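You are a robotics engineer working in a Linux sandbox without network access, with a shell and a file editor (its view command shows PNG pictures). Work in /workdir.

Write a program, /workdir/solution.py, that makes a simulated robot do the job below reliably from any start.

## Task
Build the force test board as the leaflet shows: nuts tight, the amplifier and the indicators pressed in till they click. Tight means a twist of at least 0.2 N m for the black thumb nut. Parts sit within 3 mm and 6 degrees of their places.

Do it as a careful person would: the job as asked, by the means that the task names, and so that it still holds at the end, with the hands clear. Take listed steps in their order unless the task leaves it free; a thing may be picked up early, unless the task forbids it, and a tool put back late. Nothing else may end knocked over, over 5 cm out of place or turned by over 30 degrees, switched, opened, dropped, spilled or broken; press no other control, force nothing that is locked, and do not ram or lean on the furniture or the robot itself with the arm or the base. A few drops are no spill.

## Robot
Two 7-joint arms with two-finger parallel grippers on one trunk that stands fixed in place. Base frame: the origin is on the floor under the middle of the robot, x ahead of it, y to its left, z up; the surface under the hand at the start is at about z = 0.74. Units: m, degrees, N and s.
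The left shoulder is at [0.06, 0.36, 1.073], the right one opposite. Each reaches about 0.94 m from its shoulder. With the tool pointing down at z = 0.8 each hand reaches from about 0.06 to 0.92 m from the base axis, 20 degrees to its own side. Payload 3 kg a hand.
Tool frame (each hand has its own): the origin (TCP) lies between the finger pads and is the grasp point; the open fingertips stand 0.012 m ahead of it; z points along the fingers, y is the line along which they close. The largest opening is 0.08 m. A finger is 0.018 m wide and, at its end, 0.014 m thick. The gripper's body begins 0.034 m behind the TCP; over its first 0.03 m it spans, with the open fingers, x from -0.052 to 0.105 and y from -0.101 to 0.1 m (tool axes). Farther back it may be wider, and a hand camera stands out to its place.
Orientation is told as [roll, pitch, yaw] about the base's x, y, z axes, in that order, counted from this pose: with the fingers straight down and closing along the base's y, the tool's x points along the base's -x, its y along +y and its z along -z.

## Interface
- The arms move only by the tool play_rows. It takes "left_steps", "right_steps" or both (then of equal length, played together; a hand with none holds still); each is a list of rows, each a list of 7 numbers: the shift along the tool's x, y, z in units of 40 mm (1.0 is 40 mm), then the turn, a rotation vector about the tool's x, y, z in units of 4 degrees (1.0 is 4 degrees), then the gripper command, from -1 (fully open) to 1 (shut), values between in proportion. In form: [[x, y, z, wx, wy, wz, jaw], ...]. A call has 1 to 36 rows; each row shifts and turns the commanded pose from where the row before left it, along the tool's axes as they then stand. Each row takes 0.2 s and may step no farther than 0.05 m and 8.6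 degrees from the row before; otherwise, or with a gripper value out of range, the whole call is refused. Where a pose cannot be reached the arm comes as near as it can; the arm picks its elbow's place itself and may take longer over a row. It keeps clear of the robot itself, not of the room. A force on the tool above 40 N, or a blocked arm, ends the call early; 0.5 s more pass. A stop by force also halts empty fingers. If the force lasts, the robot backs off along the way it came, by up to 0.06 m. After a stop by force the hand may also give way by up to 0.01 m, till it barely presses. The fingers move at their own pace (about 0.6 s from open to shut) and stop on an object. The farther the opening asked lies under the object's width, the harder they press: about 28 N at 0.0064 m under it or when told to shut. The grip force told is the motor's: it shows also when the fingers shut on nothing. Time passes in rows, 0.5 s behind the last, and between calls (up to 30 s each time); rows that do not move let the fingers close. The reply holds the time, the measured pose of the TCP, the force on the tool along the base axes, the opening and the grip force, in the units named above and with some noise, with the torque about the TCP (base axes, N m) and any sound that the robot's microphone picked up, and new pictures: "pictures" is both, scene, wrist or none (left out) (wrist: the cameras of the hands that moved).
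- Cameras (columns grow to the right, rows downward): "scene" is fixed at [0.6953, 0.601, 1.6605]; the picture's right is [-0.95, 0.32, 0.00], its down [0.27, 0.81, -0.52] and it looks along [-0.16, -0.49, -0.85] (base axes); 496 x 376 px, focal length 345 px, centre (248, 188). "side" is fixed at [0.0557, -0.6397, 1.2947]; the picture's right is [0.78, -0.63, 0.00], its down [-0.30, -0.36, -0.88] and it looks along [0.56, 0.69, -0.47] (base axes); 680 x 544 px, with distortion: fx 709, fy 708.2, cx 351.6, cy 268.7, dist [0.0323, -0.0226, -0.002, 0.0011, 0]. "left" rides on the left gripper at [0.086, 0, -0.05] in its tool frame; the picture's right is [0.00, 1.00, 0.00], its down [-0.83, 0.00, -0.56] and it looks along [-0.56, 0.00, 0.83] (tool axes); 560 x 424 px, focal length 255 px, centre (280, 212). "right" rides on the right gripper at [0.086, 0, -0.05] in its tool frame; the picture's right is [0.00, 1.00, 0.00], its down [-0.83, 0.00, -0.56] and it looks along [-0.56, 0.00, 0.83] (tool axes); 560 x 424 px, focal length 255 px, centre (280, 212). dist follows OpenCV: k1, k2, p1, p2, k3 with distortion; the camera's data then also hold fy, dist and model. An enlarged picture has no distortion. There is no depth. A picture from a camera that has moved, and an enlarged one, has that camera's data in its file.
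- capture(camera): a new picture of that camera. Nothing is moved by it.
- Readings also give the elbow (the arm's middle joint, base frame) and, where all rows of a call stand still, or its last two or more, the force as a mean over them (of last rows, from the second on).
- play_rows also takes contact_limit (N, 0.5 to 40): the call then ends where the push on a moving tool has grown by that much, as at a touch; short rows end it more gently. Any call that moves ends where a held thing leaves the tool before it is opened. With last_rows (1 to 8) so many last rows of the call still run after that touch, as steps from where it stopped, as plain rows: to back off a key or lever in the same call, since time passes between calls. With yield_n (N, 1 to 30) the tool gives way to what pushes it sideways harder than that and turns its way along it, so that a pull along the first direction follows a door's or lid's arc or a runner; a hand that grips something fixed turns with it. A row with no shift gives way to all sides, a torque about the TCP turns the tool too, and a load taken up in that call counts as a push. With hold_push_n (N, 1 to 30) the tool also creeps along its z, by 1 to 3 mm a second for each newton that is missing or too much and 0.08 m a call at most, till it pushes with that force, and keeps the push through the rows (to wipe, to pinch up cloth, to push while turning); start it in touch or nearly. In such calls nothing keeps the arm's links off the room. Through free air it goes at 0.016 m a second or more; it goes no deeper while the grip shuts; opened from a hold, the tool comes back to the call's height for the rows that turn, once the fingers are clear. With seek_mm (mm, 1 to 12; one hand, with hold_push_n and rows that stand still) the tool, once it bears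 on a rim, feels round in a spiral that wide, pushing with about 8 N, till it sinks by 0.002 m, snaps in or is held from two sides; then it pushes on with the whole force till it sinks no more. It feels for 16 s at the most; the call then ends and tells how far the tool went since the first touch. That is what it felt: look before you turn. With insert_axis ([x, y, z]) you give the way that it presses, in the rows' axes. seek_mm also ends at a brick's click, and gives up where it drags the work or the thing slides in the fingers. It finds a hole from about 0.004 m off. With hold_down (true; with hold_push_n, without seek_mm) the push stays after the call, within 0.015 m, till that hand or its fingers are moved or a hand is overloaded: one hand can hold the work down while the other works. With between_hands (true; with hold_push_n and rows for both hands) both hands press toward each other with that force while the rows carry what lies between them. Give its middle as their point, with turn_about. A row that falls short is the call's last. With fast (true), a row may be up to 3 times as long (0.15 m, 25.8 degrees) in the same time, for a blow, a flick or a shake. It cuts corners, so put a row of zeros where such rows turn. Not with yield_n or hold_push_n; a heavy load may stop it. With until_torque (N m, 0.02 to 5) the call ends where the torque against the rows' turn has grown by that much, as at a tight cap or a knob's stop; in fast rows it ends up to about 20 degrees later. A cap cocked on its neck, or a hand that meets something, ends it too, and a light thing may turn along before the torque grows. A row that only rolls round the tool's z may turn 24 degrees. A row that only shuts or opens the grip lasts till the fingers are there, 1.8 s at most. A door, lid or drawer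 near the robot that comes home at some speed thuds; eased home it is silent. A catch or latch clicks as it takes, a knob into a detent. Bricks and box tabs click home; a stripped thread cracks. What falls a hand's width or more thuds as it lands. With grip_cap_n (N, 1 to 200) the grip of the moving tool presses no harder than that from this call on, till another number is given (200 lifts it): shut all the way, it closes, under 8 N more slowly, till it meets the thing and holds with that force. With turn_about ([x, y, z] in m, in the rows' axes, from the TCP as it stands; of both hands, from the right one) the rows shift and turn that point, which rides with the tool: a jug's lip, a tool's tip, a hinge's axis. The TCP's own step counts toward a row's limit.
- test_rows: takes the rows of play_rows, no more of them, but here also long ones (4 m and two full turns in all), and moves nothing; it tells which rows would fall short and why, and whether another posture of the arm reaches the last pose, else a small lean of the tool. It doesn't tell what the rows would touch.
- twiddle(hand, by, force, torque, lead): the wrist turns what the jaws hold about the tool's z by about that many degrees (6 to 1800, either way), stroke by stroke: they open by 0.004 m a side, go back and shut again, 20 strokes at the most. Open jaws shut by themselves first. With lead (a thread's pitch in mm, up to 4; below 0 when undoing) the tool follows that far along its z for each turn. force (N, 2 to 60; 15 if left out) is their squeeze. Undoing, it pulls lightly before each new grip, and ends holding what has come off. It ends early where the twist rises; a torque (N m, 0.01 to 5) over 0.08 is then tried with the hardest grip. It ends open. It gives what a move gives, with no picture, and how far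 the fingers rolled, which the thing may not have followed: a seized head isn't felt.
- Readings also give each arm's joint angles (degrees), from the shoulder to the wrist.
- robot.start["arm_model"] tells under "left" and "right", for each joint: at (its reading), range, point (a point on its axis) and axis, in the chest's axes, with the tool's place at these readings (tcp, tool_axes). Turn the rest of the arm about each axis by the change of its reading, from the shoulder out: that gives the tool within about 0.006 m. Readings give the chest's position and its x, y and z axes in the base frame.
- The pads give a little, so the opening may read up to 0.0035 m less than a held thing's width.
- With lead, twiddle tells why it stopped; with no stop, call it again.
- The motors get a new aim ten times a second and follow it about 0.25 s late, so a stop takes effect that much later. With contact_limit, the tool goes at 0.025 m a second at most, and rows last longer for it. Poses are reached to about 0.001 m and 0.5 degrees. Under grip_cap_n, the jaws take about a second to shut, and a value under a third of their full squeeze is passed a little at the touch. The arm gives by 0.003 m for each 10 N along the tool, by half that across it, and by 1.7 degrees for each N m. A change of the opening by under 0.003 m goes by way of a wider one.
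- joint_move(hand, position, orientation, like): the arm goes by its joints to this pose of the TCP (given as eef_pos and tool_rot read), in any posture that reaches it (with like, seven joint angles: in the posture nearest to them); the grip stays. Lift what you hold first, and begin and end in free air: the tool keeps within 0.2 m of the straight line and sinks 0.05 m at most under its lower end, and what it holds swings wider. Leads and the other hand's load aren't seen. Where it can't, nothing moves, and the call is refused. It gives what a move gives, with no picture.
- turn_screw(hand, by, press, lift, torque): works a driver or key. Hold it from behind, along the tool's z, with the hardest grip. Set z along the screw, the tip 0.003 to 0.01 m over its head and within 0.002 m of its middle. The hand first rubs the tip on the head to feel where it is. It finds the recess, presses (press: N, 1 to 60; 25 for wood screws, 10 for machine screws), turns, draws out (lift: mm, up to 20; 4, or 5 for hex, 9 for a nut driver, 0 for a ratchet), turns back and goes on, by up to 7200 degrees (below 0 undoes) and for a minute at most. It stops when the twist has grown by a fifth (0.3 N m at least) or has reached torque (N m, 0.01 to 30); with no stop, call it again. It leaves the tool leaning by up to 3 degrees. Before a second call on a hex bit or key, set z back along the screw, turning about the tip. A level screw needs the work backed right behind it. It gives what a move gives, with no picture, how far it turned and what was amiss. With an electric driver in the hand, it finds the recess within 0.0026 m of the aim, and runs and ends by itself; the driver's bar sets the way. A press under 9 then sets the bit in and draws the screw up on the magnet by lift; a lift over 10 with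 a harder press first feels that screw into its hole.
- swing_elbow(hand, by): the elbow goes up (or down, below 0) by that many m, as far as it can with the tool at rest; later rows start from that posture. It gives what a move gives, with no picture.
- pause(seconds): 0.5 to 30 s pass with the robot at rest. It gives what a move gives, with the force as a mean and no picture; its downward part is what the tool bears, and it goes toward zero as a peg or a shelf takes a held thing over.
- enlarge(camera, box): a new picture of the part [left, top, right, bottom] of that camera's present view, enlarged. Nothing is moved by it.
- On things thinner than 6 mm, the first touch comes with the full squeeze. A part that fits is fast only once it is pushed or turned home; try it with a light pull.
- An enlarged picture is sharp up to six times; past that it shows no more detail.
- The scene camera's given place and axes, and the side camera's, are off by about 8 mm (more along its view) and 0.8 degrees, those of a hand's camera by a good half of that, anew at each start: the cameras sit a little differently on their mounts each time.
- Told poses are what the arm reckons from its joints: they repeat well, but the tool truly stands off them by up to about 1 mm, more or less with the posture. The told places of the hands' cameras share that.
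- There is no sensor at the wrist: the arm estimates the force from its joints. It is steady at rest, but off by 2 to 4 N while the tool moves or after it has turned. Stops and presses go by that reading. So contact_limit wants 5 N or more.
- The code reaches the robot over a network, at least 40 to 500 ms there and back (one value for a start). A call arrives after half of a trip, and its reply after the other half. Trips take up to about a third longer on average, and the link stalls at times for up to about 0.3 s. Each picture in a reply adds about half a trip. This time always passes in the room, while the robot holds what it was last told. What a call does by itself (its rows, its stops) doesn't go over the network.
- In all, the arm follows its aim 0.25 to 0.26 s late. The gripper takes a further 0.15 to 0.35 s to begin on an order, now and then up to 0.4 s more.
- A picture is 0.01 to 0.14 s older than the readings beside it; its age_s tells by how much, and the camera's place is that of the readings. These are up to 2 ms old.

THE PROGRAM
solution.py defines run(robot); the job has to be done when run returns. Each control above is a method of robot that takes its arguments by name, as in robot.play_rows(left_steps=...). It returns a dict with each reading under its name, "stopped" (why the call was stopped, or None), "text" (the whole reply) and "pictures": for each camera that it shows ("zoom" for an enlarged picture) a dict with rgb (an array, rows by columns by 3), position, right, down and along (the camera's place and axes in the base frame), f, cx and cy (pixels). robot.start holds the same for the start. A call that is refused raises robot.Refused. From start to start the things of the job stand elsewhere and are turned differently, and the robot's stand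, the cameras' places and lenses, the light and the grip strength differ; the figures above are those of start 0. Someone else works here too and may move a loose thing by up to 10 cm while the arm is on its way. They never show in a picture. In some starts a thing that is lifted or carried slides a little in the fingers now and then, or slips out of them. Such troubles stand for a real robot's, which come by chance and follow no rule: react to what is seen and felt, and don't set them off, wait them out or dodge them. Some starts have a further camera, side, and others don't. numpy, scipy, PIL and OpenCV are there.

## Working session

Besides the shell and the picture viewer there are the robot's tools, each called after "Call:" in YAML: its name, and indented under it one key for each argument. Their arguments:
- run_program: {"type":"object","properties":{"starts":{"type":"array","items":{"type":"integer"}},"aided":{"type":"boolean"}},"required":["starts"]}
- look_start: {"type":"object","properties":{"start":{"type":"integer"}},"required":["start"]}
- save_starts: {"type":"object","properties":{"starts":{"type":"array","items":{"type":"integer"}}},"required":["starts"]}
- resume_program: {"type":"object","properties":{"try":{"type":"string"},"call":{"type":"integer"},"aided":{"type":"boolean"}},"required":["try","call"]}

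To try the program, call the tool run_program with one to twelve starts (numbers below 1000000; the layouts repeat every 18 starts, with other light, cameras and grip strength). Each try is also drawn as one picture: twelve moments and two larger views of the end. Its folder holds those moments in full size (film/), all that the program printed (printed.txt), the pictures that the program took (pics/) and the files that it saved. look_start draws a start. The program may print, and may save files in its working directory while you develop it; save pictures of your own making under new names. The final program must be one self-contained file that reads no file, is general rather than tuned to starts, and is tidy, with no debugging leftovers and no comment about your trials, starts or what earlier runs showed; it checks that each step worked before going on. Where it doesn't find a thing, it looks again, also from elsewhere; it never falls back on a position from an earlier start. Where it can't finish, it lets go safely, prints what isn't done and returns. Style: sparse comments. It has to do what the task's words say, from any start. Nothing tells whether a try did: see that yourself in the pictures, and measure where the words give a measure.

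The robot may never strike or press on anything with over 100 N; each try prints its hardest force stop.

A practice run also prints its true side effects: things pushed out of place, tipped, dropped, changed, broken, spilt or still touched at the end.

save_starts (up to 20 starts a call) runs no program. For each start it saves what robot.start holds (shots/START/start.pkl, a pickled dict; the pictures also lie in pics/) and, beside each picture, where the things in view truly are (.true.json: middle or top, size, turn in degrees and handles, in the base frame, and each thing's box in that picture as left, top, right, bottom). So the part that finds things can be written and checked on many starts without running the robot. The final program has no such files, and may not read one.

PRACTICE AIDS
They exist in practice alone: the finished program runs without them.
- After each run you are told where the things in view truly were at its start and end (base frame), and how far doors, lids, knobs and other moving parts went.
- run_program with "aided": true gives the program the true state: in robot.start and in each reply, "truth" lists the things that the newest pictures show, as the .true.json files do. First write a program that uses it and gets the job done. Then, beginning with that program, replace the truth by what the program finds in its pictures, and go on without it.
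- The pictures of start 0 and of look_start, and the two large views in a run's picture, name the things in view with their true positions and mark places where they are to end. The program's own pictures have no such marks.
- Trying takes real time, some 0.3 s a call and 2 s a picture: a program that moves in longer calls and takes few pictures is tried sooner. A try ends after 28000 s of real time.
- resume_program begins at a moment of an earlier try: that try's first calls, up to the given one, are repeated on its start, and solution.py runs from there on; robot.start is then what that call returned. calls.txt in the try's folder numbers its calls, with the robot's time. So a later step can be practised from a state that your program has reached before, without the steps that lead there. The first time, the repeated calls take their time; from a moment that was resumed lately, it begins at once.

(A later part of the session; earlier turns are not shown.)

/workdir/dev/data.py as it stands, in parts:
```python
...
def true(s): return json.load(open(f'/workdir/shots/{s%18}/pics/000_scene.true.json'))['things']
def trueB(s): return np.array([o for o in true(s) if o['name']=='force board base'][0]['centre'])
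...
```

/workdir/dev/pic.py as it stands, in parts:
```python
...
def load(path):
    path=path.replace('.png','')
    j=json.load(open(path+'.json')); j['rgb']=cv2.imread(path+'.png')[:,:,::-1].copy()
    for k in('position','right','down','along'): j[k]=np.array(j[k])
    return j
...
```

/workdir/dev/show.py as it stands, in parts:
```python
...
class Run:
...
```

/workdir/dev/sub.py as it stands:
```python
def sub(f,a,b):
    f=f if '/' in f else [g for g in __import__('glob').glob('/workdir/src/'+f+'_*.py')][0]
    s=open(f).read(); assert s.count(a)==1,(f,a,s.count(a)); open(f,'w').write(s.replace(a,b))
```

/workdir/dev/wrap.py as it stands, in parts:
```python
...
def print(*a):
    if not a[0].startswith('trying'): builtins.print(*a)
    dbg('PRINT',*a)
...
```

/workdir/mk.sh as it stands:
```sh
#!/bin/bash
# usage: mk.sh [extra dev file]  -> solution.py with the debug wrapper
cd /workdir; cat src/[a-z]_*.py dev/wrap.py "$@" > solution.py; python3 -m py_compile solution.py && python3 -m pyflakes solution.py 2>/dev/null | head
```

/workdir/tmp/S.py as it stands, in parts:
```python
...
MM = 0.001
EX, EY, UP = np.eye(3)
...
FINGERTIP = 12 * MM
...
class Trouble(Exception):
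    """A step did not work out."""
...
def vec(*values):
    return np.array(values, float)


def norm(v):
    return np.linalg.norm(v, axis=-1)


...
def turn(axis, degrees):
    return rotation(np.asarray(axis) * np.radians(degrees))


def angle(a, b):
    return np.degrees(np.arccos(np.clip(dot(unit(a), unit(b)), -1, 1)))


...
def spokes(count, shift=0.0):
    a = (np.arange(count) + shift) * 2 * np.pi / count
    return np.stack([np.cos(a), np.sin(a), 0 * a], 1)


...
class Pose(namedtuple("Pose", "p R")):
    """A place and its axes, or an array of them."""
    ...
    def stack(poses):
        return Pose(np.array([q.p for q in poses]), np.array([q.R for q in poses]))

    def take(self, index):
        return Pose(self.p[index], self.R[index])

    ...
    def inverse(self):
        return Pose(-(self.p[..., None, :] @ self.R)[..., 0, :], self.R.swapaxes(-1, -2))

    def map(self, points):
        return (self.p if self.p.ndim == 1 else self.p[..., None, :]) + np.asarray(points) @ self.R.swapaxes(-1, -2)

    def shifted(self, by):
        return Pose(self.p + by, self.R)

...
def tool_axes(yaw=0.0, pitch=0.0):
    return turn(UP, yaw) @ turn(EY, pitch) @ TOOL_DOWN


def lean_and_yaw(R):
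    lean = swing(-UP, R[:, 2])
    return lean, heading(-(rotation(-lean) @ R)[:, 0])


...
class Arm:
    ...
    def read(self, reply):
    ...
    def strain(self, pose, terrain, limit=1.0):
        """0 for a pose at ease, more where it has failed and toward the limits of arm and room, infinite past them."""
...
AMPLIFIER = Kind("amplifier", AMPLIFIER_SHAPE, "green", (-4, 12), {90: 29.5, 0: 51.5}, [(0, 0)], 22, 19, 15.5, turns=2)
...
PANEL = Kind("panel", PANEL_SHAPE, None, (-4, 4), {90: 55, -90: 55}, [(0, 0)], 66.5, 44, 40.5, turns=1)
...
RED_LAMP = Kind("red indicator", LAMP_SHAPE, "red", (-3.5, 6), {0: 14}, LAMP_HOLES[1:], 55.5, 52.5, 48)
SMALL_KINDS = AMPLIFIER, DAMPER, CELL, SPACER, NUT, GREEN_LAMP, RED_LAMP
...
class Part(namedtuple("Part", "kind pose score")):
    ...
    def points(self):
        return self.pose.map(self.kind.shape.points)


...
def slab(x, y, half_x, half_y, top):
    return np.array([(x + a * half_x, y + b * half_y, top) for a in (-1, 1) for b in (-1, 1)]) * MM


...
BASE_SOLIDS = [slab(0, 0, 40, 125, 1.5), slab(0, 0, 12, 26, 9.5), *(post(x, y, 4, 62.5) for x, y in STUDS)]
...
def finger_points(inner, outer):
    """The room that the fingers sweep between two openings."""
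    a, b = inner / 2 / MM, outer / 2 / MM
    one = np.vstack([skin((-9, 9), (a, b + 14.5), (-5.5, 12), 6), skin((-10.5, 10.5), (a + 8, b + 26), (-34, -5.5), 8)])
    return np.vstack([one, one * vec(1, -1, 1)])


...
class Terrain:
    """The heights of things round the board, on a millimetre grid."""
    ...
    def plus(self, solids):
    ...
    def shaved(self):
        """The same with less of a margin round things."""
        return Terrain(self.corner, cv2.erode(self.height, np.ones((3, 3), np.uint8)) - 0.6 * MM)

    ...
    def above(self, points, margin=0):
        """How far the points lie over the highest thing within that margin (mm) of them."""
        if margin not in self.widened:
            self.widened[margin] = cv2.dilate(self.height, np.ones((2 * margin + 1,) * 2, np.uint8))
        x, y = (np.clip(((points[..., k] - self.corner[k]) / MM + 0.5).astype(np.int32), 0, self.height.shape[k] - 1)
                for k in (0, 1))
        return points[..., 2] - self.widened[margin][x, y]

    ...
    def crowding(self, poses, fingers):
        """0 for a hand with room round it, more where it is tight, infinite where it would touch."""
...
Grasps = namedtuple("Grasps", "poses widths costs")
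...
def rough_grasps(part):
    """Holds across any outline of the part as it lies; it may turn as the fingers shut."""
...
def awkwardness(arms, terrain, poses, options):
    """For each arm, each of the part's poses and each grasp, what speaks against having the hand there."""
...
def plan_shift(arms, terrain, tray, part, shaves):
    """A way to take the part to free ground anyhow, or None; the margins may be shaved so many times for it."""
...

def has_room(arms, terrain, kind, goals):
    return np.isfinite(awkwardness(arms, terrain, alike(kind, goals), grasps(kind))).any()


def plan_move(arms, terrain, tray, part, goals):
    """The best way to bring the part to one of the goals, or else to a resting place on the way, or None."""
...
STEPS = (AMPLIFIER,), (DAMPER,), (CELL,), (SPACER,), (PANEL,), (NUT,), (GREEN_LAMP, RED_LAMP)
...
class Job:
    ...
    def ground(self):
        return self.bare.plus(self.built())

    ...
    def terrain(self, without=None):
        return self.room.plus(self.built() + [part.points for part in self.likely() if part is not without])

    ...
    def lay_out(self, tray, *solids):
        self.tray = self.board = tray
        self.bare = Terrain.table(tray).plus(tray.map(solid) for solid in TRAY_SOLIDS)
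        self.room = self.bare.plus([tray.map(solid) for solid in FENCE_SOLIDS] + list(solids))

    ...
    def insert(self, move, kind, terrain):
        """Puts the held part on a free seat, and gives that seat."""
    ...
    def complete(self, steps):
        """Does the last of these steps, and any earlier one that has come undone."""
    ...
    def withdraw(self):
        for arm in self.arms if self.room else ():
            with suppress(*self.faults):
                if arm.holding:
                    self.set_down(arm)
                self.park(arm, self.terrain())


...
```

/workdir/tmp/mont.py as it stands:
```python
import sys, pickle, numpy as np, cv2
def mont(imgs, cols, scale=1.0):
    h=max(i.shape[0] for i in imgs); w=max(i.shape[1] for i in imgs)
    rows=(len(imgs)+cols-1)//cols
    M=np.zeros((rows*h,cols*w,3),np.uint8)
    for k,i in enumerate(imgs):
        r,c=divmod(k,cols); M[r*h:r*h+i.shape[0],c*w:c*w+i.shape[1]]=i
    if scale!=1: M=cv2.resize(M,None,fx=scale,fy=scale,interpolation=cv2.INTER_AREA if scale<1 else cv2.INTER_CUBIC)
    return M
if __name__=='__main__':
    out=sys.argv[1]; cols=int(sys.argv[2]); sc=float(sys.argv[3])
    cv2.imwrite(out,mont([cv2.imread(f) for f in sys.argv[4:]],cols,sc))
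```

```bash
cd /workdir && cat > tmp/t73.py <<'EOF'
import sys,types,time; sys.path.insert(0,'/workdir/dev')
from show import *
np.set_printoptions(precision=1,suppress=True,linewidth=250)
R=Run('025_start73'); W=pickle.load(open(R.dir+'/W.pkl','rb')); tray=Pose(*W['tray'])
room=Terrain(W['room'][0],np.float32(W['room'][1])/1e4).plus([tray.map(x) for x in BASE_SOLIDS])
rb=types.SimpleNamespace(start=pickle.load(open('/workdir/shots/1/start.pkl','rb'))); arms=[Arm(rb,'left'),Arm(rb,'right')]
xs=np.arange(-100,141,10); print('    ',' '.join('%3d'%x for x in xs))
for y in range(-400,-600,-10):
    print(y,' '.join('%3d'%v for v in -room.above(tray.map(np.array([(x,y,-20) for x in xs])*MM))/MM))
r=[r for r in R.rec if r['tag']=='inspect' and r['kind']=='amplifier'][-1]; part=Part(AMPLIFIER,Pose(*r['pose']),1)
print((part.pose.map(slab(0,0,15,25,12))-tray.p)*1e3)
for o in true(73):
    if 'napk' in o['name'].lower() or 'fold' in o['name'].lower(): print(o['name'],(np.array(o['centre'])-trueB(73))*1e3,o.get('size'),o.get('yaw'))
EOF
python3 tmp/t73.py; python3 - <<'EOF'
import sys; sys.path.insert(0,'/workdir/dev')
from data import *
np.set_printoptions(precision=0,suppress=True,linewidth=250)
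print(set(o['name'] for o in true(1)))
for s in range(18):
    B=trueB(s)
    print(s,[(o['name'][:6],np.round((np.array(o['centre'])-B)*1e3).astype(int).tolist(),np.round(np.array(o['size'])*1e3).astype(int).tolist()) for o in true(s) if o['size'][2]>0.07 and 'leaf' not in o['name'] and abs(o['centre'][1]-B[1])<.66 and abs(o['centre'][1]-B[1])>.3][:3], np.round((np.array([o for o in true(s) if 'ampl' in o['name']][0]['centre'])-B)*1e3))
EOF
grep -l "has moved" runs/02[145]*/log.txt | wc -l; grep -H "PRINT trying again: .*has moved" runs/0{16,17,18,19,20,21,24,25}*/log.txt | cut -c1-120
```

```text
     -100 -90 -80 -70 -60 -50 -40 -30 -20 -10   0  10  20  30  40  50  60  70  80  90 100 110 120 130 140
-400   0   0   0   0   0   0   0   0   0   0   0   0   0   0   0   0   0   0   0   0   0   0   0   0   0
-410   0   0   0   0   0   0   0   0   0   0   0   0   0   0   0   0   0   0   0   0   0   0   0   0   0
-420   0   0   0   0   0   0   0   0   0   0   0   0   0   0   0   0   0   0   0   0   0   0   0   0   0
-430   0   0   0   0   0   0   0   0   0   0   0   0   0   0   0   0   0   0   0   0   0   0   0   0   0
-440   0   0   0   0   0   0   0   0   0   0   0   0   0   0   0   0   0   0   0   0   0   0   0   0   0
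-450   0   0   0   0   0   0   0   0   0   0   0   0   0   0   0   0   0   0   0   0   0   0   0   0   0
-460   0   0   0   0   0   0   0   0   0   0   0   0   0   0   0   0   0   0   0   0   0   0   0   0   0
-470   0   0   0   0   0   0   0   0   0   0   0   0   0   0   0   0   0   0   0   0   0   0   0   0   0
-480   0 229   0   0   0   0   0   0   0   0   0   0   0   0   0   0   0   0   0   0   0   0   0   0   0
-490   0   0 229   0   0   0 209 199 189 179 159 149 129 109   0   0   0   0   0   0   0   0   0   0   0
-500   0   0 219   0   0   0 209 209 199 199 189 179 169 159 149  89   0   0   0   0   0   0   0   0   0
-510   0   0   0   0   0 289 199 239 189 179 169 169 159 149 149 139 129 109  69   0   0   0   0   0   0
-520   0   0   0   0 229 269 269 269 269 259 209 209 139 129 119 119 119 109  79   0   0   0   0   0   0
-530   0   0   0   0 199 259 259 249 249 249 249 249 239 239 179 179  69  69  69   0   0   0   0   0   0
-540   0   0   0   0 249 249 249 239 239 239 229 229 229 229 229 219 189   0   0   0   0   0   0   0   0
-550   0   0   0   0 239 239 239 239 239 229 219 219 219 219 209 209 199 199  89  69   0   0   0   0   0
-560   0   0   0   0 219 239 229 219 219 219 219 209 209 209 199 189 189 179 179  79   0   0   0   0   0
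-570   0   0   0   0 249 239 229 219 219 209 199 209 209 219 219 189 179 169 159  89   0   0   0   0   0
-580 249 249 249 249 249 249 249 249 249 249 249 249 249 249 249 249 249 249 249 249 249 249 249 249 249
-590 249 249 249 249 249 249 249 249 249 249 249 249 249 249 249 249 249 249 249 249 249 249 249 249 249
[[  25.5 -469.5    4.3]
 [ -11.5 -503.1    4.3]
 [   5.4 -447.3    4.3]
 [ -31.7 -480.9    4.3]]
{'red indicator', 'white lamp panel', 'brass spacer', 'green indicator', 'green amplifier', 'load cell', 'rubber damper', 'force board base', 'black thumb nut'}
0 [] [-102. -358.  -34.]
1 [] [  52. -422.  -34.]
2 [] [ -95. -317.  -28.]
3 [] [ -51. -233.  -24.]
4 [] [  -1. -425.  -34.]
5 [] [ -44. -178.  -24.]
6 [] [ -87. -264.  -29.]
7 [] [ 168. -219.  -28.]
8 [] [ -78. -173.  -24.]
9 [] [-112. -243.  -34.]
10 [] [  80. -261.  -24.]
11 [] [-101. -382.  -31.]
12 [] [ 179. -336.  -29.]
13 [] [-113.   55.  -34.]
14 [] [ -92. -404.  -34.]
15 [] [ -86. -175.  -29.]
16 [] [ -21. -368.  -24.]
17 [] [  44. -411.  -34.]
7
runs/016_start64/log.txt: 331.7 PRINT trying again: the brass spacer has moved
runs/016_start68/log.txt: 275.7 PRINT trying again: the rubber damper has moved
runs/016_start70/log.txt: 252.3 PRINT trying again: the load cell has moved
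runs/021_start74/log.txt: 148.9 PRINT trying again: the rubber damper has moved
runs/021_start75/log.txt: 120.5 PRINT trying again: the amplifier has moved
runs/024_start81/log.txt: 161.4 PRINT trying again: the rubber damper has moved
runs/024_start93/log.txt: 752.3 PRINT trying again: the red indicator has moved
runs/025_start73/log.txt: 116.4 PRINT trying again: the amplifier has moved
runs/025_start83/log.txt: 249.1 PRINT trying again: the rubber damper has moved
runs/025_start87/log.txt: 163.1 PRINT trying again: the rubber damper has moved
```

```bash
cd /workdir && cat > tmp/t73b.py <<'EOF'
exec(open('/workdir/tmp/t73.py').read().split("xs=np")[0])
r=[r for r in R.rec if r['tag']=='inspect' and r['kind']=='amplifier'][-1]; part=Part(AMPLIFIER,Pose(*r['pose']),1)
def rough2(part):
    rows=[]; reach=round(part.kind.radius/MM)-8
    for yaw, pitch, roll in itertools.product(range(0, 360, 10), range(-54, 55, 6), (-20, 0, 20)):
        R = part.pose.R.T @ tool_axes(yaw, pitch) @ turn(EX, roll)
        local = part.kind.shape.points @ R
        for x, z in itertools.product((-20,-12,-5, 0, 5,12,20), (5, 10,15,20)):
            near=local[(np.abs(local[:,0]+x*MM)<9*MM)&(local[:,2]+z*MM<12*MM)]
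            pad=local[(np.abs(local[:,0]+x*MM)<7*MM)&(local[:,2]+z*MM<9*MM)&(local[:,2]+z*MM>-5*MM)]
            if len(pad)<4 or np.ptp(pad[:,1])<np.ptp(near[:,1])-2*MM or np.ptp(pad[:,1])<0.025: continue
            across=near[:,1]
            width = 3 * MM * np.ceil(np.ptp(across) / (3 * MM) - 0.3)
            if width<0.07:
                centre = R @ vec(-x * MM, (across.max() + across.min()) / 2, -z * MM)
                rows.append((Pose(centre, R), width, 0.15 * (abs(x) + z) + 0.08 * width / MM))
    poses, widths, costs = zip(*rows)
    return Grasps(Pose.stack(poses), np.array(widths), np.array(costs))
for name,o in (('old',rough_grasps(part)),('new',rough2(part))):
    T=room; print(name,len(o.widths))
    for lv in range(0,9):
        t=time.time(); c=awkwardness(arms,T,Pose.stack([part.pose]),o)[:,0]+o.costs; n=np.isfinite(c).sum()
        a,g=np.unravel_index(c.argmin(),c.shape); tool=part.pose@o.poses.take(g)
        print('%d:%d'%(lv,n)+(' %s t%.0f y%.0f w%.0f %s hold %s'%('lr'[a],angle(tool.axis,-UP),lean_and_yaw(tool.R)[1],o.widths[g]*1e3,(tool.p-tray.p)*1e3,o.poses.take(g).inverse().p*1e3) if n else ''),'%.1fs'%(time.time()-t)); T=T.shaved()
EOF
python3 tmp/t73b.py
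```

```text
old 12312
0:0 0.1s
1:0 0.1s
2:0 0.1s
3:0 0.1s
4:0 0.1s
5:0 0.1s
6:1 r t54 y90 w57 [  -3.1 -467.1   -1.8] hold [ 0. -0. 10.] 0.1s
7:2 r t54 y80 w54 [  -1.7 -467.2   -1.8] hold [ 0. -0. 10.] 0.1s
8:4 r t54 y90 w57 [  -3.1 -467.1   -1.8] hold [ 0. -0. 10.] 0.2s
new 19668
0:0 0.2s
1:0 0.2s
2:0 0.2s
3:1 r t36 y-115 w30 [  11.2 -458.3    6. ] hold [-12.  -11.4  20. ] 0.2s
4:1 r t36 y-115 w30 [  11.2 -458.3    6. ] hold [-12.  -11.4  20. ] 0.2s
5:1 r t36 y-115 w30 [  11.2 -458.3    6. ] hold [-12.  -11.4  20. ] 0.2s
6:3 r t36 y-115 w30 [  11.2 -458.3    6. ] hold [-12.  -11.4  20. ] 0.2s
7:7 r t54 y70 w39 [   6.1 -465.6    1.1] hold [ 0.   5.4 15. ] 0.2s
8:10 r t54 y70 w39 [   6.1 -465.6    1.1] hold [ 0.   5.4 15. ] 0.2s
```

```bash
cd /workdir && cat > tmp/e2.py <<'EOF'
import sys; sys.path.insert(0,'/workdir/dev')
from sub import sub
sub('f','''def has_room(arms, terrain, kind, goals):''','''def plan_drag(arms, terrain, part):
    """An arm, the pose in which its shut fingertips bear on the part's top, and a pull toward free ground."""
    pull = 0.04 * max(spokes(12), key=lambda way: terrain.above(part.pose.p + np.outer((0.04, 0.07), way), 25).sum())
    top = part.points[part.points[:, 2] > part.points[:, 2].max() - 3 * MM]
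    axes = np.array([tool_axes(yaw, pitch) for yaw in range(0, 360, 10) for pitch in range(-54, 55, 6)])
    edges = FINGERTIP * axes[..., 2] - 9 * MM * np.sign(axes[:, 2:, 0].round(3)) * axes[..., 0]
    for spot in np.linspace(top.mean(0), top[np.argmax(top @ pull)], 6)[:-1]:
        tools = Pose(spot - edges, axes)
        costs = sum(np.array([arm.strain(poses, terrain) for arm in arms]) + terrain.crowding(poses, finger_points(0, 0))
                    for poses in (tools, tools.shifted(pull)))
        if np.isfinite(costs.min()):
            a, k = np.unravel_index(costs.argmin(), costs.shape)
            return arms[a], tools.take(k), pull
    raise Trouble(f"no room to touch the {part.kind.name}")


def has_room(arms, terrain, kind, goals):''')
EOF
python3 tmp/e2.py; cat > tmp/t73c.py <<'EOF'
exec(open('/workdir/tmp/t73.py').read().split("xs=np")[0])
r=[r for r in R.rec if r['tag']=='inspect' and r['kind']=='amplifier'][-1]; part=Part(AMPLIFIER,Pose(*r['pose']),1)
goals=[(tray@AMPLIFIER.seats[0]).shifted(AMPLIFIER.entry*UP)]
for dx in (-40,0,40):
  for dy in (0,10,20,30,40):
    p=part._replace(pose=part.pose.shifted(vec(dx,dy,0)*MM)); T=room; out=[]
    for lv in range(3):
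        try:
            arm,tool,pull=plan_drag(arms,T,p); out.append('%d %s t%.0f y%.0f %s pull %s'%(lv,arm.side,angle(tool.axis,-UP),lean_and_yaw(tool.R)[1],(tool.p-p.pose.p)*1e3,pull*1e3)); break
        except Trouble as e: out.append('no')
        T=T.shaved()
    print(dx,dy,out,'move',plan_move(arms,room,tray,p,goals) is not None,'shift',plan_shift(arms,room,tray,p,3) is not None)
EOF
python3 tmp/t73c.py
```

```text
-40 0 ['no', 'no', 'no'] move False shift False
-40 10 ['0 right t54 y90 [17.   8.2 25.4] pull [34.6 20.   0. ]'] move False shift False
-40 20 ['0 right t54 y60 [ 2.2  3.8 26.6] pull [40.  0.  0.]'] move False shift False
-40 30 ['0 right t54 y70 [ 1.5  4.2 26.6] pull [40.  0.  0.]'] move False shift True
-40 40 ['0 right t48 y70 [ 1.   2.7 27. ] pull [40.  0.  0.]'] move True shift True
0 0 ['no', 'no', 'no'] move False shift False
0 10 ['0 right t54 y80 [ 6.4  5.6 26.2] pull [34.6 20.   0. ]'] move False shift False
0 20 ['0 right t54 y80 [ 0.8  4.4 26.6] pull [40.  0.  0.]'] move False shift True
0 30 ['0 right t54 y90 [-0.   4.4 26.6] pull [40.  0.  0.]'] move False shift True
0 40 ['0 right t48 y70 [ 1.   2.7 27. ] pull [40.  0.  0.]'] move True shift True
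40 0 ['0 right t54 y80 [ 6.4  5.6 26.2] pull [34.6 20.   0. ]'] move False shift True
40 10 ['0 right t54 y90 [-0.   4.4 26.6] pull [40.  0.  0.]'] move False shift True
40 20 ['0 right t54 y90 [-0.   4.4 26.6] pull [40.  0.  0.]'] move True shift True
40 30 ['0 right t54 y80 [ 0.8  4.4 26.6] pull [40.  0.  0.]'] move True shift True
40 40 ['0 right t48 y90 [-0.   2.9 27. ] pull [40.  0.  0.]'] move True shift True
```

```bash
cd /workdir && python3 - <<'EOF'
import re
f='/workdir/src/f_plan.py'; s=open(f).read(); a=s.index('def plan_drag'); b=s.index('def has_room'); open(f,'w').write(s[:a]+s[b:])
EOF
cat dev/only3.py; grep -n "" runs/025_start73/calls.txt | sed -n '95,200p' | cut -c1-150
```

```text
class _Proxy:
    def __init__(s,r,start): s._r=r; s.start=start
    def __getattr__(s,k): return getattr(s._r,k)
def _run(robot):
    d='/workdir/runs/021_start80/'; W=pickle.load(open(d+'W.pkl','rb')); D=pickle.load(open(d+'D.pkl','rb'))
    st=pickle.load(open('/workdir/shots/8/start.pkl','rb')); now=robot.pause(seconds=0.5)
    st={**st,**{k:v for k,v in now.items() if k not in ('pictures','text')}}
    st['pictures']={s:robot.capture(camera=s)['pictures'][s] for s in ('left','right')}
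    job=Job(_Proxy(robot,st)); tray=Pose(*W['tray']); job.leaflet=Pose(*W['leaflet'])
    job.lay_out(tray); job.room=Terrain(W['room'][0],np.float32(W['room'][1])/1e4)
    job.board=Pose(tray.p+vec(.2,.3,-1.1)*MM,turn(UP,-.66))
    for arm in job.arms:
        v=[v for v in D['views'] if v['side']==arm.side][-1]; arm.mount,arm.cast=v['mount'],v['cast']
    job.arms[0].parked=True; r=job.arms[1]; r.set_opening(0.0226); r.move(r.aim.shifted(0.035*UP),step=0.015); r.pops=1
    job.fitted=[(K,k) for ks in STEPS[:-1] for K in ks for k in range(len(K.seats))]+[(RED_LAMP,2),(RED_LAMP,3)]
    job.loose=[Part(GREEN_LAMP,Pose(tray.p+vec(43.4,-437.1,-9.2)*MM,np.eye(3)),.9)]+[Part(RED_LAMP,Pose(vec(*p),np.eye(3)),.9) for p in ((.529,.094,.761),(.538,-.279,.761))]
    job.complete(STEPS); print('The board is built.'); job.withdraw()
95:95 214.5 s play_rows
96:96 214.9 s capture
97:97 217.0 s play_rows
98:98 217.3 s capture
99:99 219.8 s play_rows
100:100 220.2 s capture
101:101 231.3 s play_rows
102:102 236.4 s play_rows
103:103 236.7 s enlarge
104:104 238.8 s play_rows
105:105 239.1 s enlarge
106:106 242.4 s play_rows
107:107 242.7 s enlarge
108:108 244.8 s play_rows
109:109 245.2 s enlarge
110:110 248.4 s play_rows
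111:111 248.7 s capture
112:112 250.7 s play_rows
113:113 251.0 s capture
114:114 252.9 s play_rows
115:115 253.2 s capture
116:116 262.5 s play_rows
117:117 262.7 s enlarge
118:118 264.9 s play_rows
119:119 265.2 s enlarge
120:120 269.2 s play_rows
121:121 269.5 s enlarge
122:122 271.6 s play_rows
123:123 271.9 s enlarge
124:124 278.5 s play_rows
125:125 278.8 s enlarge
126:126 280.3 s play_rows
127:127 283.1 s play_rows
128:128 284.5 s play_rows
129:129 286.5 s play_rows
130:130 289.3 s play_rows
131:131 292.1 s play_rows
132:132 293.7 s play_rows
133:133 295.5 s play_rows
134:134 298.2 s play_rows
135:135 298.4 s enlarge
136:136 300.6 s play_rows
137:137 300.8 s enlarge
138:138 304.1 s play_rows
139:139 305.7 s play_rows
140:140 307.4 s play_rows
141:141 307.7 s capture
142:142 309.6 s play_rows
143:143 309.9 s capture
144:144 311.9 s play_rows
145:145 312.2 s capture
146:146 321.1 s play_rows
147:147 321.3 s enlarge
148:148 323.4 s play_rows
149:149 323.7 s enlarge
150:150 328.3 s play_rows
151:151 328.6 s capture
152:152 330.5 s play_rows
153:153 330.9 s capture
154:154 332.8 s play_rows
155:155 333.1 s capture
156:156 340.3 s play_rows
157:157 340.6 s enlarge
158:158 342.7 s play_rows
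159:159 343.0 s enlarge
160:160 347.4 s play_rows
161:161 347.6 s capture
162:162 349.6 s play_rows
163:163 349.9 s capture
164:164 351.8 s play_rows
165:165 352.1 s capture
166:166 359.6 s play_rows
167:167 359.8 s enlarge
168:168 362.2 s play_rows
169:169 362.4 s enlarge
170:170 366.5 s play_rows
171:171 366.8 s capture
172:172 368.8 s play_rows
173:173 369.1 s capture
174:174 371.0 s play_rows
175:175 371.3 s capture
176:176 378.4 s play_rows
177:177 378.6 s enlarge
178:178 380.8 s play_rows
179:179 381.1 s enlarge
180:180 385.0 s play_rows
181:181 385.3 s capture
182:182 387.2 s play_rows
183:183 387.5 s capture
184:184 389.5 s play_rows
185:185 389.8 s capture
186:186 396.7 s play_rows
187:187 397.0 s enlarge
188:188 399.2 s play_rows
189:189 399.5 s enlarge
190:190 403.9 s play_rows
191:191 404.3 s capture
192:192 406.2 s play_rows
193:193 406.5 s capture
194:194 408.4 s play_rows
195:195 408.6 s capture
196:196 414.8 s play_rows
197:197 415.1 s enlarge
198:198 417.2 s play_rows
199:199 417.5 s enlarge
200:200 421.8 s play_rows
```

```bash
cd /workdir && cat > tmp/e3.py <<'EOF'
import sys; sys.path.insert(0,'/workdir/dev')
from sub import sub
sub('d','''        """The same with less of a margin round things."""
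        return Terrain(self.corner, cv2.erode(self.height, np.ones((3, 3), np.uint8)) - 0.6 * MM)
''','''        """The same with less of a margin round things, most so round the tall ones, which are known least well."""
        low, tall = (cv2.erode(self.height, np.ones((size, size), np.uint8)) for size in (3, 5))
        return Terrain(self.corner, np.where(low > low.min() + 0.1, tall, low) - 0.6 * MM)
''')
EOF
python3 tmp/e3.py; cat > tmp/t73c.py <<'EOF'
exec(open('/workdir/tmp/t73.py').read().split("xs=np")[0])
r=[r for r in R.rec if r['tag']=='inspect' and r['kind']=='amplifier'][-1]; part=Part(AMPLIFIER,Pose(*r['pose']),1)
for dx in (-40,-20,0,20,40):
  for dy in (-5,0,5,10,20):
    p=part._replace(pose=part.pose.shifted(vec(dx,dy,0)*MM)); out=[]
    for lv in range(5):
        m=plan_shift(arms,room,tray,p,lv)
        if m: tool=m.source@m.hold; out.append('%d %s t%.0f y%.0f w%.0f %s'%(lv,m.arm.side,angle(tool.axis,-UP),lean_and_yaw(tool.R)[1],m.width*1e3,(tool.p-p.pose.p)*1e3)); break
    print(dx,dy,out)
EOF
python3 tmp/t73c.py
cat > dev/only4.py <<'EOF'

class _Proxy:
    def __init__(s,r,start): s._r=r; s.start=start
    def __getattr__(s,k): return getattr(s._r,k)
def _run(robot):
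    d='/workdir/runs/025_start73/'; W=pickle.load(open(d+'W.pkl','rb')); D=pickle.load(open(d+'D.pkl','rb'))
    st=pickle.load(open('/workdir/shots/1/start.pkl','rb')); now=robot.pause(seconds=0.5)
    st={**st,**{k:v for k,v in now.items() if k not in ('pictures','text')}}
    st['pictures']={s:robot.capture(camera=s)['pictures'][s] for s in ('left','right')}
    job=Job(_Proxy(robot,st)); tray=Pose(*W['tray']); job.leaflet=Pose(*W['leaflet'])
    job.lay_out(tray); job.room=Terrain(W['room'][0],np.float32(W['room'][1])/1e4)
    for arm in job.arms:
        v=[v for v in D['views'] if v['side']==arm.side][-1]; arm.mount,arm.cast=v['mount'],v['cast']
    job.arms[0].parked=True
    KD={k.name:k for k in (*SMALL_KINDS,PANEL)}
    job.loose=[Part(KD[n],Pose(*p),s) for n,p,s in W['loose'] if n!='amplifier' and norm(p[0][:2]-tray.p[:2]-vec(-.054,-.445))>.02]
    job.loose+=[Part(AMPLIFIER,Pose(tray.p+vec(-3,-475,-7.7)*MM,turn(UP,132)),.8),Part(RED_LAMP,Pose(tray.p+vec(-159,-120,-13.3)*MM,turn(EX,90)),.9)]
    job.complete(STEPS[:1]); print('done'); job.withdraw()
EOF
./mk.sh dev/only4.py
```

```text
-40 -5 []
-40 0 ['4 right t54 y110 w57 [-1.8  4.8  9.9]']
-40 5 ['4 right t54 y90 w57 [-0.   5.2  9.9]']
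-40 10 ['4 right t54 y90 w57 [-0.   1.1  7. ]']
-40 20 ['2 right t48 y100 w60 [-0.7  4.  10.4]']
-20 -5 []
-20 0 []
-20 5 ['4 right t54 y90 w57 [-0.   5.2  9.9]']
-20 10 ['4 right t54 y90 w57 [-0.   1.1  7. ]']
-20 20 ['2 right t48 y80 w54 [ 0.7  4.  10.4]']
0 -5 []
0 0 ['4 right t54 y90 w57 [-0.   5.2  9.9]']
0 5 ['2 right t54 y90 w57 [-0.   5.2  9.9]']
0 10 ['4 right t54 y90 w57 [-0.   1.1  7. ]']
0 20 ['2 right t48 y70 w51 [ 1.4  3.8 10.4]']
20 -5 []
20 0 ['4 right t54 y90 w57 [-0.   5.2  9.9]']
20 5 ['2 right t54 y90 w57 [-0.   5.2  9.9]']
20 10 ['4 right t54 y90 w57 [-0.   1.1  7. ]']
20 20 ['0 right t48 y90 w57 [-0.   4.1 10.4]']
40 -5 ['4 right t54 y70 w51 [1.8 4.8 9.9]']
40 0 ['2 right t54 y70 w51 [1.8 4.8 9.9]']
40 5 ['2 right t54 y90 w57 [-0.   5.2  9.9]']
40 10 ['3 right t46 y38 w33 [ 1.2  3.6 10.6]']
40 20 ['0 right t48 y70 w51 [ 1.4  3.8 10.4]']
```

Call:
resume_program:
  try: "025_start73"
  call: 145

```text
start 73: the program ran to its end; ended at 417 s after 59 calls; force stops 0; side effects: none; picture: runs/026_start73/film.png
truly, at the start (base frame, m): rubber damper middle [0.698, 0.269, 0.755], turned -19.0 degrees; load cell middle [0.731, 0.491, 0.758], turned -139.0 degrees; brass spacer middle [0.658, 0.396, 0.754], turned -132.0 degrees; rubber damper middle [0.548, 0.148, 0.752], turned -77.0 degrees; load cell middle [0.831, 0.355, 0.753], turned 47.0 degrees; brass spacer middle [0.856, 0.498, 0.744], turned -6.0 degrees; white lamp panel middle [0.765, 0.105, 0.766], turned -90.0 degrees; black thumb nut middle [0.809, -0.183, 0.757], turned 115.0 degrees; black thumb nut middle [0.588, -0.197, 0.757], turned 121.0 degrees; green amplifier middle [0.692, -0.317, 0.752], turned -138.0 degrees; red indicator middle [0.537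, -0.264, 0.751], turned -119.0 degrees; red indicator middle [0.586, -0.34, 0.747], turned 179.0 degrees; green indicator middle [0.563, -0.033, 0.761], turned -30.0 degrees; red indicator middle [0.827, 0.16, 0.747], turned -91.0 degrees; red indicator middle [0.797, -0.326, 0.751], turned -127.0 degrees; force board base middle [0.64, 0.105, 0.786], turned -90.0 degrees
truly, at the end (base frame, m): rubber damper middle [0.698, 0.269, 0.755], turned -19.0 degrees; load cell middle [0.731, 0.491, 0.758], turned -139.0 degrees; brass spacer middle [0.658, 0.396, 0.754], turned -132.0 degrees; rubber damper middle [0.548, 0.148, 0.752], turned -77.0 degrees; load cell middle [0.831, 0.355, 0.753], turned 47.0 degrees; brass spacer middle [0.856, 0.498, 0.744], turned -6.0 degrees; white lamp panel middle [0.765, 0.105, 0.766], turned -90.0 degrees; black thumb nut middle [0.809, -0.183, 0.757], turned 115.0 degrees; black thumb nut middle [0.588, -0.197, 0.757], turned 121.0 degrees; green amplifier middle [0.64, 0.105, 0.776], turned -90.0 degrees; red indicator middle [0.537, -0.264, 0.751], turned -119.0 degrees; red indicator middle [0.48, -0.014, 0.747], turned -176.0 degrees; green indicator middle [0.563, -0.033, 0.761], turned -30.0 degrees; red indicator middle [0.827, 0.16, 0.747], turned -91.0 degrees; red indicator middle [0.797, -0.326, 0.751], turned -127.0 degrees
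done
```

```bash
cd /workdir && cut -c1-250 runs/026_start73/log.txt
```

```text
 318.8 INSPECT amplifier ([-3.0 -475.0 -7.7] t0 h0 y132) s0.80 -> amplifier ([-3.0 -475.4 -7.7] t0 h-139 y132) s0.75 green indicator ([5.9 -470.6 -13.3] t90 h-47 y-38) s0.24 [1, 2] 
 318.8 PRINT trying again: no room for the fingers round the amplifier
 326.8 stock [3, 4, 5] panp 124,0 t0 1.00; indr -159,-120 t90 0.90; spab 17,290 t0 0.89; nutt -51,-303 t0 0.87; indr 157,-430 t0 0.86; damr -91,42 t26 0.85; damr 57,164 t0 0.85; nutt 168,-288 t0 0.82; indr -103,-368 t0 0.82; ampa -2,-475 t0 0.75; cel
 334.8 INSPECT amplifier ([-3.0 -475.4 -7.7] t0 h-139 y132) s0.75 -> amplifier ([-3.0 -475.0 -7.7] t0 h-110 y132) s0.75 green indicator ([2.7 -465.0 -13.3] t90 h131 y21) s0.28 [6, 7] 
 334.8 PRINT trying again: no room for the fingers round the amplifier
 342.9 stock [8, 9, 10] panp 124,0 t0 1.00; indr -159,-120 t90 0.90; spab 17,290 t0 0.89; nutt -51,-303 t0 0.87; indr 157,-430 t0 0.86; damr -91,42 t26 0.85; damr 57,164 t0 0.85; nutt 166,-288 t0 0.84; indr -103,-368 t0 0.82; ampa -2,-474 t0 0.75; ce
 351.0 INSPECT amplifier ([-3.0 -475.0 -7.7] t0 h-110 y132) s0.75 -> amplifier ([-2.9 -475.1 -7.7] t0 h-119 y132) s0.74 green indicator ([2.7 -465.1 -13.3] t90 h131 y-12) s0.26 [11, 12] 
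 351.0  plan right w57 pitch54 at [-5.0 -0.0 10.0] tilt54 yaw90 ROUGH to ([-160.0 -60.1 -7.8] t0 h-119 y132) strain 0.0 crowd inf
 365.4  pick pic[13] s0.52 d[-0.1 -0.1 0.0] 0.3deg w57.5 g20 
 373.5  let go [480.1 49.8 762.4] w57.5 click False
 381.1 INSPECT amplifier ([-160.0 -60.1 -7.8] t0 h-119 y132) s0.90 -> amplifier ([-160.1 -60.8 -7.7] t0 h-97 y133) s0.75 green indicator ([-152.0 -45.9 -11.4] t75 h135 y-45) s0.30 [14, 15] 
 381.1  plan right w30 pitch0 at [-0.0 -0.0 10.0] tilt0 yaw43  to None strain 0.2 crowd 0.0
 393.4  pick pic[16] s0.72 d[-0.5 -0.5 -0.0] 0.1deg w29.4 g20 
 395.8  hand pic17 s0.86 moved [-0.2 0.0 0.4] 1.0deg
 395.8  board pic[17] s0.85 d[-0.1 -0.0 0.1] 0.1deg [-0.1 -0.0 0.1] 0.07
 395.8  lined [639.9 105.1 786.6] tilt1 yaw90 lift 0.5 i 0
 401.5    > r [640.6 106.0 793.3] F [-1.1, 0.1, -0.9] w29.4 stopped in row 6 (right hand): TOUCH
 405.4    > r [639.8 104.3 786.0] F [-1.0, 1.0, -0.4] w29.4 the right tool went since the first touch: [-0.0009, -0.0015, -0.0071] | heard: snap | stopped in row 4 (right hand): it sank and bears again, or is held from two sides; the commanded pose i
 406.8  let go [639.8 104.3 786.0] w29.4 click True
 411.5  board pic[18] s0.83 d[-0.3 0.3 0.1] 0.0deg [-0.4 0.3 0.1] 0.06
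 411.5  gauge amplifier 0 pic[18] s0.89 d[0.2 -0.5 -1.1] 1.1deg h -1.1
 411.5 DONE amplifier 0 
 411.5 PRINT done
 416.6 END cpu 13.85 MB 210
```

View /workdir/runs/026_start73/film.png

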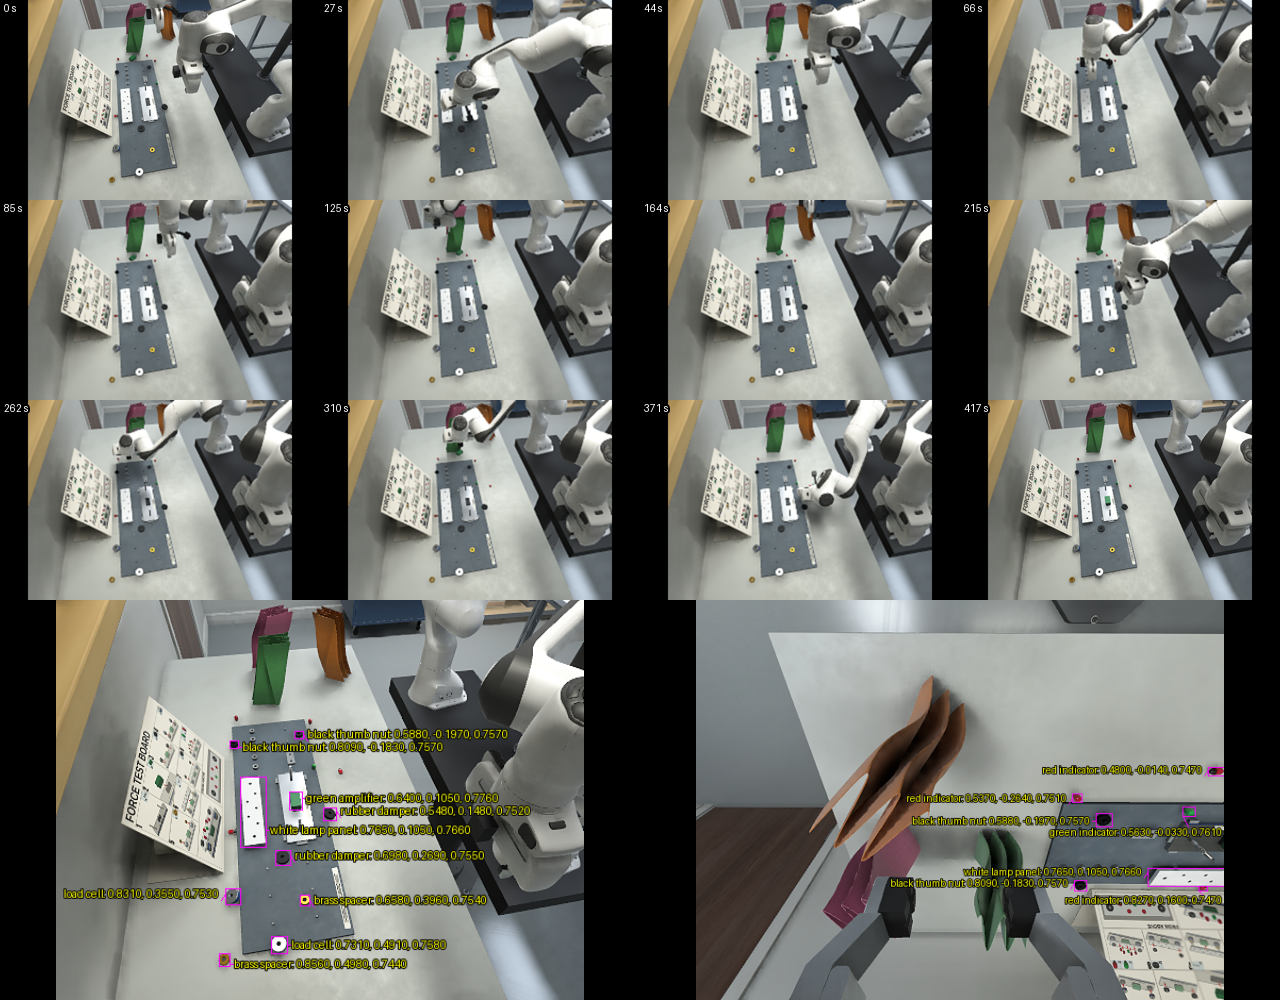

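```bash
cd /workdir && grep -n TESTDROP runs/025_start75/log.txt; tail -n +$(grep -n TESTDROP runs/025_start75/log.txt | tail -1 | cut -d: -f1) runs/025_start75/log.txt | cut -c1-420 | head -48
```

```text
8: 131.0 TESTDROP amplifier 2 13 [-68.4 -93.7 55.0]
104: 449.9 TESTDROP thumb nut 4 11 [23.1 -133.3 92.2]
111: 487.3 TESTDROP thumb nut 6 8 [4.0 -95.4 97.8]
118: 524.5 TESTDROP thumb nut 9 16 [14.1 50.5 94.3]
 524.5 TESTDROP thumb nut 9 16 [14.1 50.5 94.3]
 524.5  lined test drop
 524.5 PRINT trying again: test drop
 537.5 stock [97, 98, 99] indr 52,-278 t0 0.88; indr 73,-94 t0 0.86; indr 187,-234 t0 0.85; indg 32,-216 t0 0.85; indr 62,-57 t0 0.85; indr 94,-92 t90 0.82; nutt 0,-94 t0 0.56; damr 94,94 t64 0.53; damr 42,-84 t70 0.52; damr -69,349 t90 0.52; nutt -46,26 t86 0.47; nutt -77,-337 t86 0.43; nutt 121,51 t148 0.42; damr 36,7 t68 0.42; nutt 98,-263 t165 0.40; nutt 38,-74 t70 0.38; damr 10,-129 t80 0.37; damr -80,371 t86 0.
 549.3 INSPECT thumb nut ([0.3 -94.6 57.4] t0 h1 y-165) s0.56 -> rubber damper ([8.9 -92.5 53.0] t78 h177 y-3) s0.12 thumb nut ([0.2 -95.1 56.8] t0 h81 y-86) s0.65 [100, 101] 
 551.4  board pic[102] s0.83 d[-0.7 -1.3 -0.5] 0.0deg [-0.6 -1.7 -0.3] 0.00
 551.4  gauge thumb nut 0 pic[102] s0.70 d[-0.1 1.2 7.0] 0.2deg h 7.0
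 622.8  screwed True  left [35.9, 41.2, -1.4, 88.9, 1.1, 49.9, 49.1]
 624.0  board pic[103] s0.89 d[0.6 0.0 -0.5] 0.0deg [0.0 -1.6 -0.8] 0.04
 624.0  gauge thumb nut 0 pic[103] s0.59 d[-0.1 0.6 -0.2] 0.1deg h -0.2
 675.3  screwed True  left [35.6, 41.4, -1.2, 88.6, 1.0, 50.1, 49.0]
 676.5  board pic[104] s0.89 d[-0.2 -0.5 -0.1] 0.3deg [-0.2 -2.2 -0.9] -0.28
 676.5  gauge thumb nut 0 pic[104] s0.59 d[-0.1 0.5 -0.2] 0.2deg h -0.2
 676.5 DONE thumb nut 0 
 682.1 INSPECT thumb nut ([-46.9 26.5 14.5] t86 h0 y-180) s0.47 -> rubber damper ([-48.6 22.0 17.3] t112 h180 y180) s0.29 thumb nut ([-40.1 25.9 16.1] t67 h-0 y180) s0.40 [105, 106, 107] the thumb nut isn't where it was seen
 682.1 PRINT trying again: the thumb nut isn't where it was seen
 693.0 INSPECT thumb nut ([-77.2 -337.5 2.1] t86 h180 y-0) s0.43 -> rubber damper ([-87.4 -343.5 4.2] t90 h-179 y1) s0.00 thumb nut ([-76.1 -332.8 -1.4] t80 h180 y-0) s0.18 [108, 109, 110] the thumb nut isn't where it was seen
 693.0 PRINT trying again: the thumb nut isn't where it was seen
 705.9 INSPECT thumb nut ([121.2 51.6 6.9] t148 h-90 y-90) s0.42 -> rubber damper ([125.5 60.3 4.4] t93 h-90 y-90) s0.00 thumb nut ([111.0 57.2 15.5] t90 h89 y-91) s0.00 [111, 112, 113] the thumb nut isn't where it was seen
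 705.9 PRINT trying again: the thumb nut isn't where it was seen
 717.9 INSPECT thumb nut ([98.4 -263.9 5.1] t165 h-125 y-125) s0.40 -> rubber damper ([100.0 -256.5 5.3] t90 h140 y-40) s0.00 thumb nut ([102.1 -258.9 2.3] t61 h-20 y160) s0.00 [114, 115, 116] the thumb nut isn't where it was seen
 717.9 PRINT trying again: the thumb nut isn't where it was seen
 724.2 INSPECT thumb nut ([38.6 -74.9 -1.3] t70 h-179 y1) s0.38 -> rubber damper ([43.2 -76.0 -4.8] t90 h178 y178) s0.21 thumb nut ([44.9 -81.7 -1.7] t90 h-2 y0) s0.20 [117, 118, 119] the thumb nut isn't where it was seen
 724.2 PRINT trying again: the thumb nut isn't where it was seen
 730.2 INSPECT thumb nut ([-71.8 -147.2 0.8] t60 h99 y-81) s0.29 -> rubber damper ([-82.2 -144.1 8.6] t109 h0 y0) s0.00 thumb nut ([-73.7 -146.4 -3.2] t67 h-180 y0) s0.15 [120, 121, 122] the thumb nut isn't where it was seen
 730.2 PRINT trying again: the thumb nut isn't where it was seen
 739.0 INSPECT rubber damper ([94.1 94.1 3.1] t64 h-0 y180) s0.53 -> rubber damper ([98.4 85.0 5.0] t32 h163 y-17) s0.00 thumb nut ([103.5 83.2 4.2] t90 h91 y91) s0.00 [123, 124] the rubber damper isn't where it was seen
 739.0 PRINT trying again: the rubber damper isn't where it was seen
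 748.4 stock [125, 126, 127] indr 52,-278 t0 0.88; indr 73,-94 t0 0.86; indr 187,-234 t0 0.85; indg 32,-216 t0 0.85; indr 62,-57 t0 0.85; indr 94,-92 t90 0.82; damr 42,-84 t70 0.52; damr -69,349 t90 0.52; damr 36,7 t68 0.42; damr 10,-129 t80 0.37; damr -80,371 t86 0.34; damr -80,98 t86 0.32; nutt 100,-169 t180 0.30; nutt 300,153 t90 0.30; damr -53,-255 t62 0.27; damr -32,-5 t59 0.26; damr 131,-52 t59 0.25; damr 39,-4
 766.8 INSPECT thumb nut ([100.4 -169.6 0.8] t180 h140 y164) s0.30 -> rubber damper ([93.6 -177.0 0.5] t61 h-15 y165) s0.00 thumb nut ([105.1 -172.8 -4.9] t149 h82 y82) s0.13 [128, 129, 130] the thumb nut isn't where it was seen
 766.8 PRINT trying again: the thumb nut isn't where it was seen
 778.7 INSPECT thumb nut ([300.1 153.1 -11.5] t90 h94 y-85) s0.30 -> rubber damper ([291.4 165.3 -4.0] t69 h-89 y91) s0.00 thumb nut ([300.9 152.4 -8.5] t109 h92 y92) s0.00 [131, 132, 133] the thumb nut isn't where it was seen
 778.7 PRINT trying again: the thumb nut isn't where it was seen
 784.4 INSPECT rubber damper ([42.5 -84.1 18.3] t70 h180 y-0) s0.52 -> rubber damper ([45.0 -76.2 17.4] t64 h-1 y179) s0.31 thumb nut ([48.7 -96.3 16.5] t110 h-0 y-0) s0.19 [134, 135] the rubber damper isn't where it was seen
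 784.4 PRINT trying again: the rubber damper isn't where it was seen
 799.7 stock [136, 137, 138] indr 52,-278 t0 0.88; indr 73,-94 t0 0.86; indr 187,-234 t0 0.85; indg 32,-216 t0 0.85; indr 62,-57 t0 0.85; indr 94,-93 t90 0.85; damr -44,79 t94 0.56; damr -43,111 t85 0.54; damr -69,349 t90 0.52; damr 36,7 t68 0.42; damr 10,-129 t80 0.37; damr -80,371 t86 0.34; damr -80,98 t86 0.32; damr -53,-255 t62 0.27; damr 34,-48 t90 0.27; damr -32,-5 t59 0.26; damr 131,-52 t59 0.25; nutt 37,89 t7
 814.3 INSPECT thumb nut ([37.7 89.9 14.6] t78 h1 y-179) s0.25 -> rubber damper ([46.2 80.1 18.7] t67 h170 y-10) s0.29 thumb nut ([45.8 91.1 17.4] t65 h-179 y1) s0.34 [139, 140, 141] the thumb nut isn't where it was seen
 814.3 PRINT trying again: the thumb nut isn't where it was seen
 818.9 INSPECT rubber damper ([-44.2 79.5 -4.6] t94 h0 y0) s0.56 -> rubber damper ([-44.9 87.0 -7.7] t102 h-0 y-0) s0.28 thumb nut ([-46.7 76.3 -9.3] t90 h-2 y-2) s0.17 [142, 143] the rubber damper isn't where it was seen
 818.9 PRINT trying again: the rubber damper isn't where it was seen
 825.6 stock [144, 145, 146] indr 52,-278 t0 0.88; indr 73,-94 t0 0.86; indr 187,-234 t0 0.85; indg 32,-216 t0 0.85; indr 62,-57 t0 0.85; indr 94,-93 t90 0.85; damr -43,111 t85 0.54; damr -69,349 t90 0.52; damr 36,7 t68 0.42; damr 10,-129 t80 0.37; damr -80,371 t86 0.34; damr 125,68 t54 0.34; damr -80,98 t86 0.32; damr -53,-255 t62 0.27; damr 34,-48 t90 0.27; damr -32,-5 t59 0.26; damr 131,-52 t59 0.25
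 837.3 INSPECT rubber damper ([-43.6 111.7 -4.0] t85 h179 y-1) s0.54 -> rubber damper ([-43.6 107.3 -2.7] t90 h178 y177) s0.00 thumb nut ([-45.4 106.5 -0.7] t90 h-1 y177) s0.00 [147, 148] the rubber damper isn't where it was seen
 837.3 PRINT trying again: the rubber damper isn't where it was seen
 844.4 stock [149, 150, 151] indr 52,-278 t0 0.88; indr 73,-94 t0 0.86; indr 187,-234 t0 0.85; indg 32,-216 t0 0.85; indr 62,-57 t0 0.85; indr 94,-93 t90 0.85; damr -69,349 t90 0.52; damr 36,7 t68 0.42; damr 10,-129 t80 0.37; damr -36,-2 t90 0.36; nutt -11,-92 t31 0.35; damr -80,371 t86 0.34; damr 125,68 t54 0.34; damr -80,98 t86 0.32; damr -36,34 t90 0.32; damr -53,-255 t62 0.27; damr 34,-48 t90 0.27; damr 131,-52 t
 862.1 INSPECT thumb nut ([-11.5 -92.8 66.2] t31 h103 y-77) s0.35 -> rubber damper ([-4.0 -93.2 67.6] t26 h-154 y26) s0.17 thumb nut ([-1.9 -95.0 64.1] t153 h116 y116) s0.14 [152, 153, 154] the thumb nut isn't where it was seen
 862.1 PRINT trying again: the thumb nut isn't where it was seen
 867.6 INSPECT rubber damper ([-69.3 349.2 8.7] t90 h0 y1) s0.52 -> rubber damper ([-76.2 340.1 8.7] t90 h178 y177) s0.00 thumb nut ([-73.4 347.6 3.5] t90 h-1 y178) s0.00 [155, 156] the rubber damper isn't where it was seen
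 867.6 PRINT trying again: the rubber damper isn't where it was seen
```

```bash
cd /workdir && python3 dev/show.py r025_start75 97! 98! 99! 136! 137! 138! 144! 145! 146!
```

```text
(no output)
```

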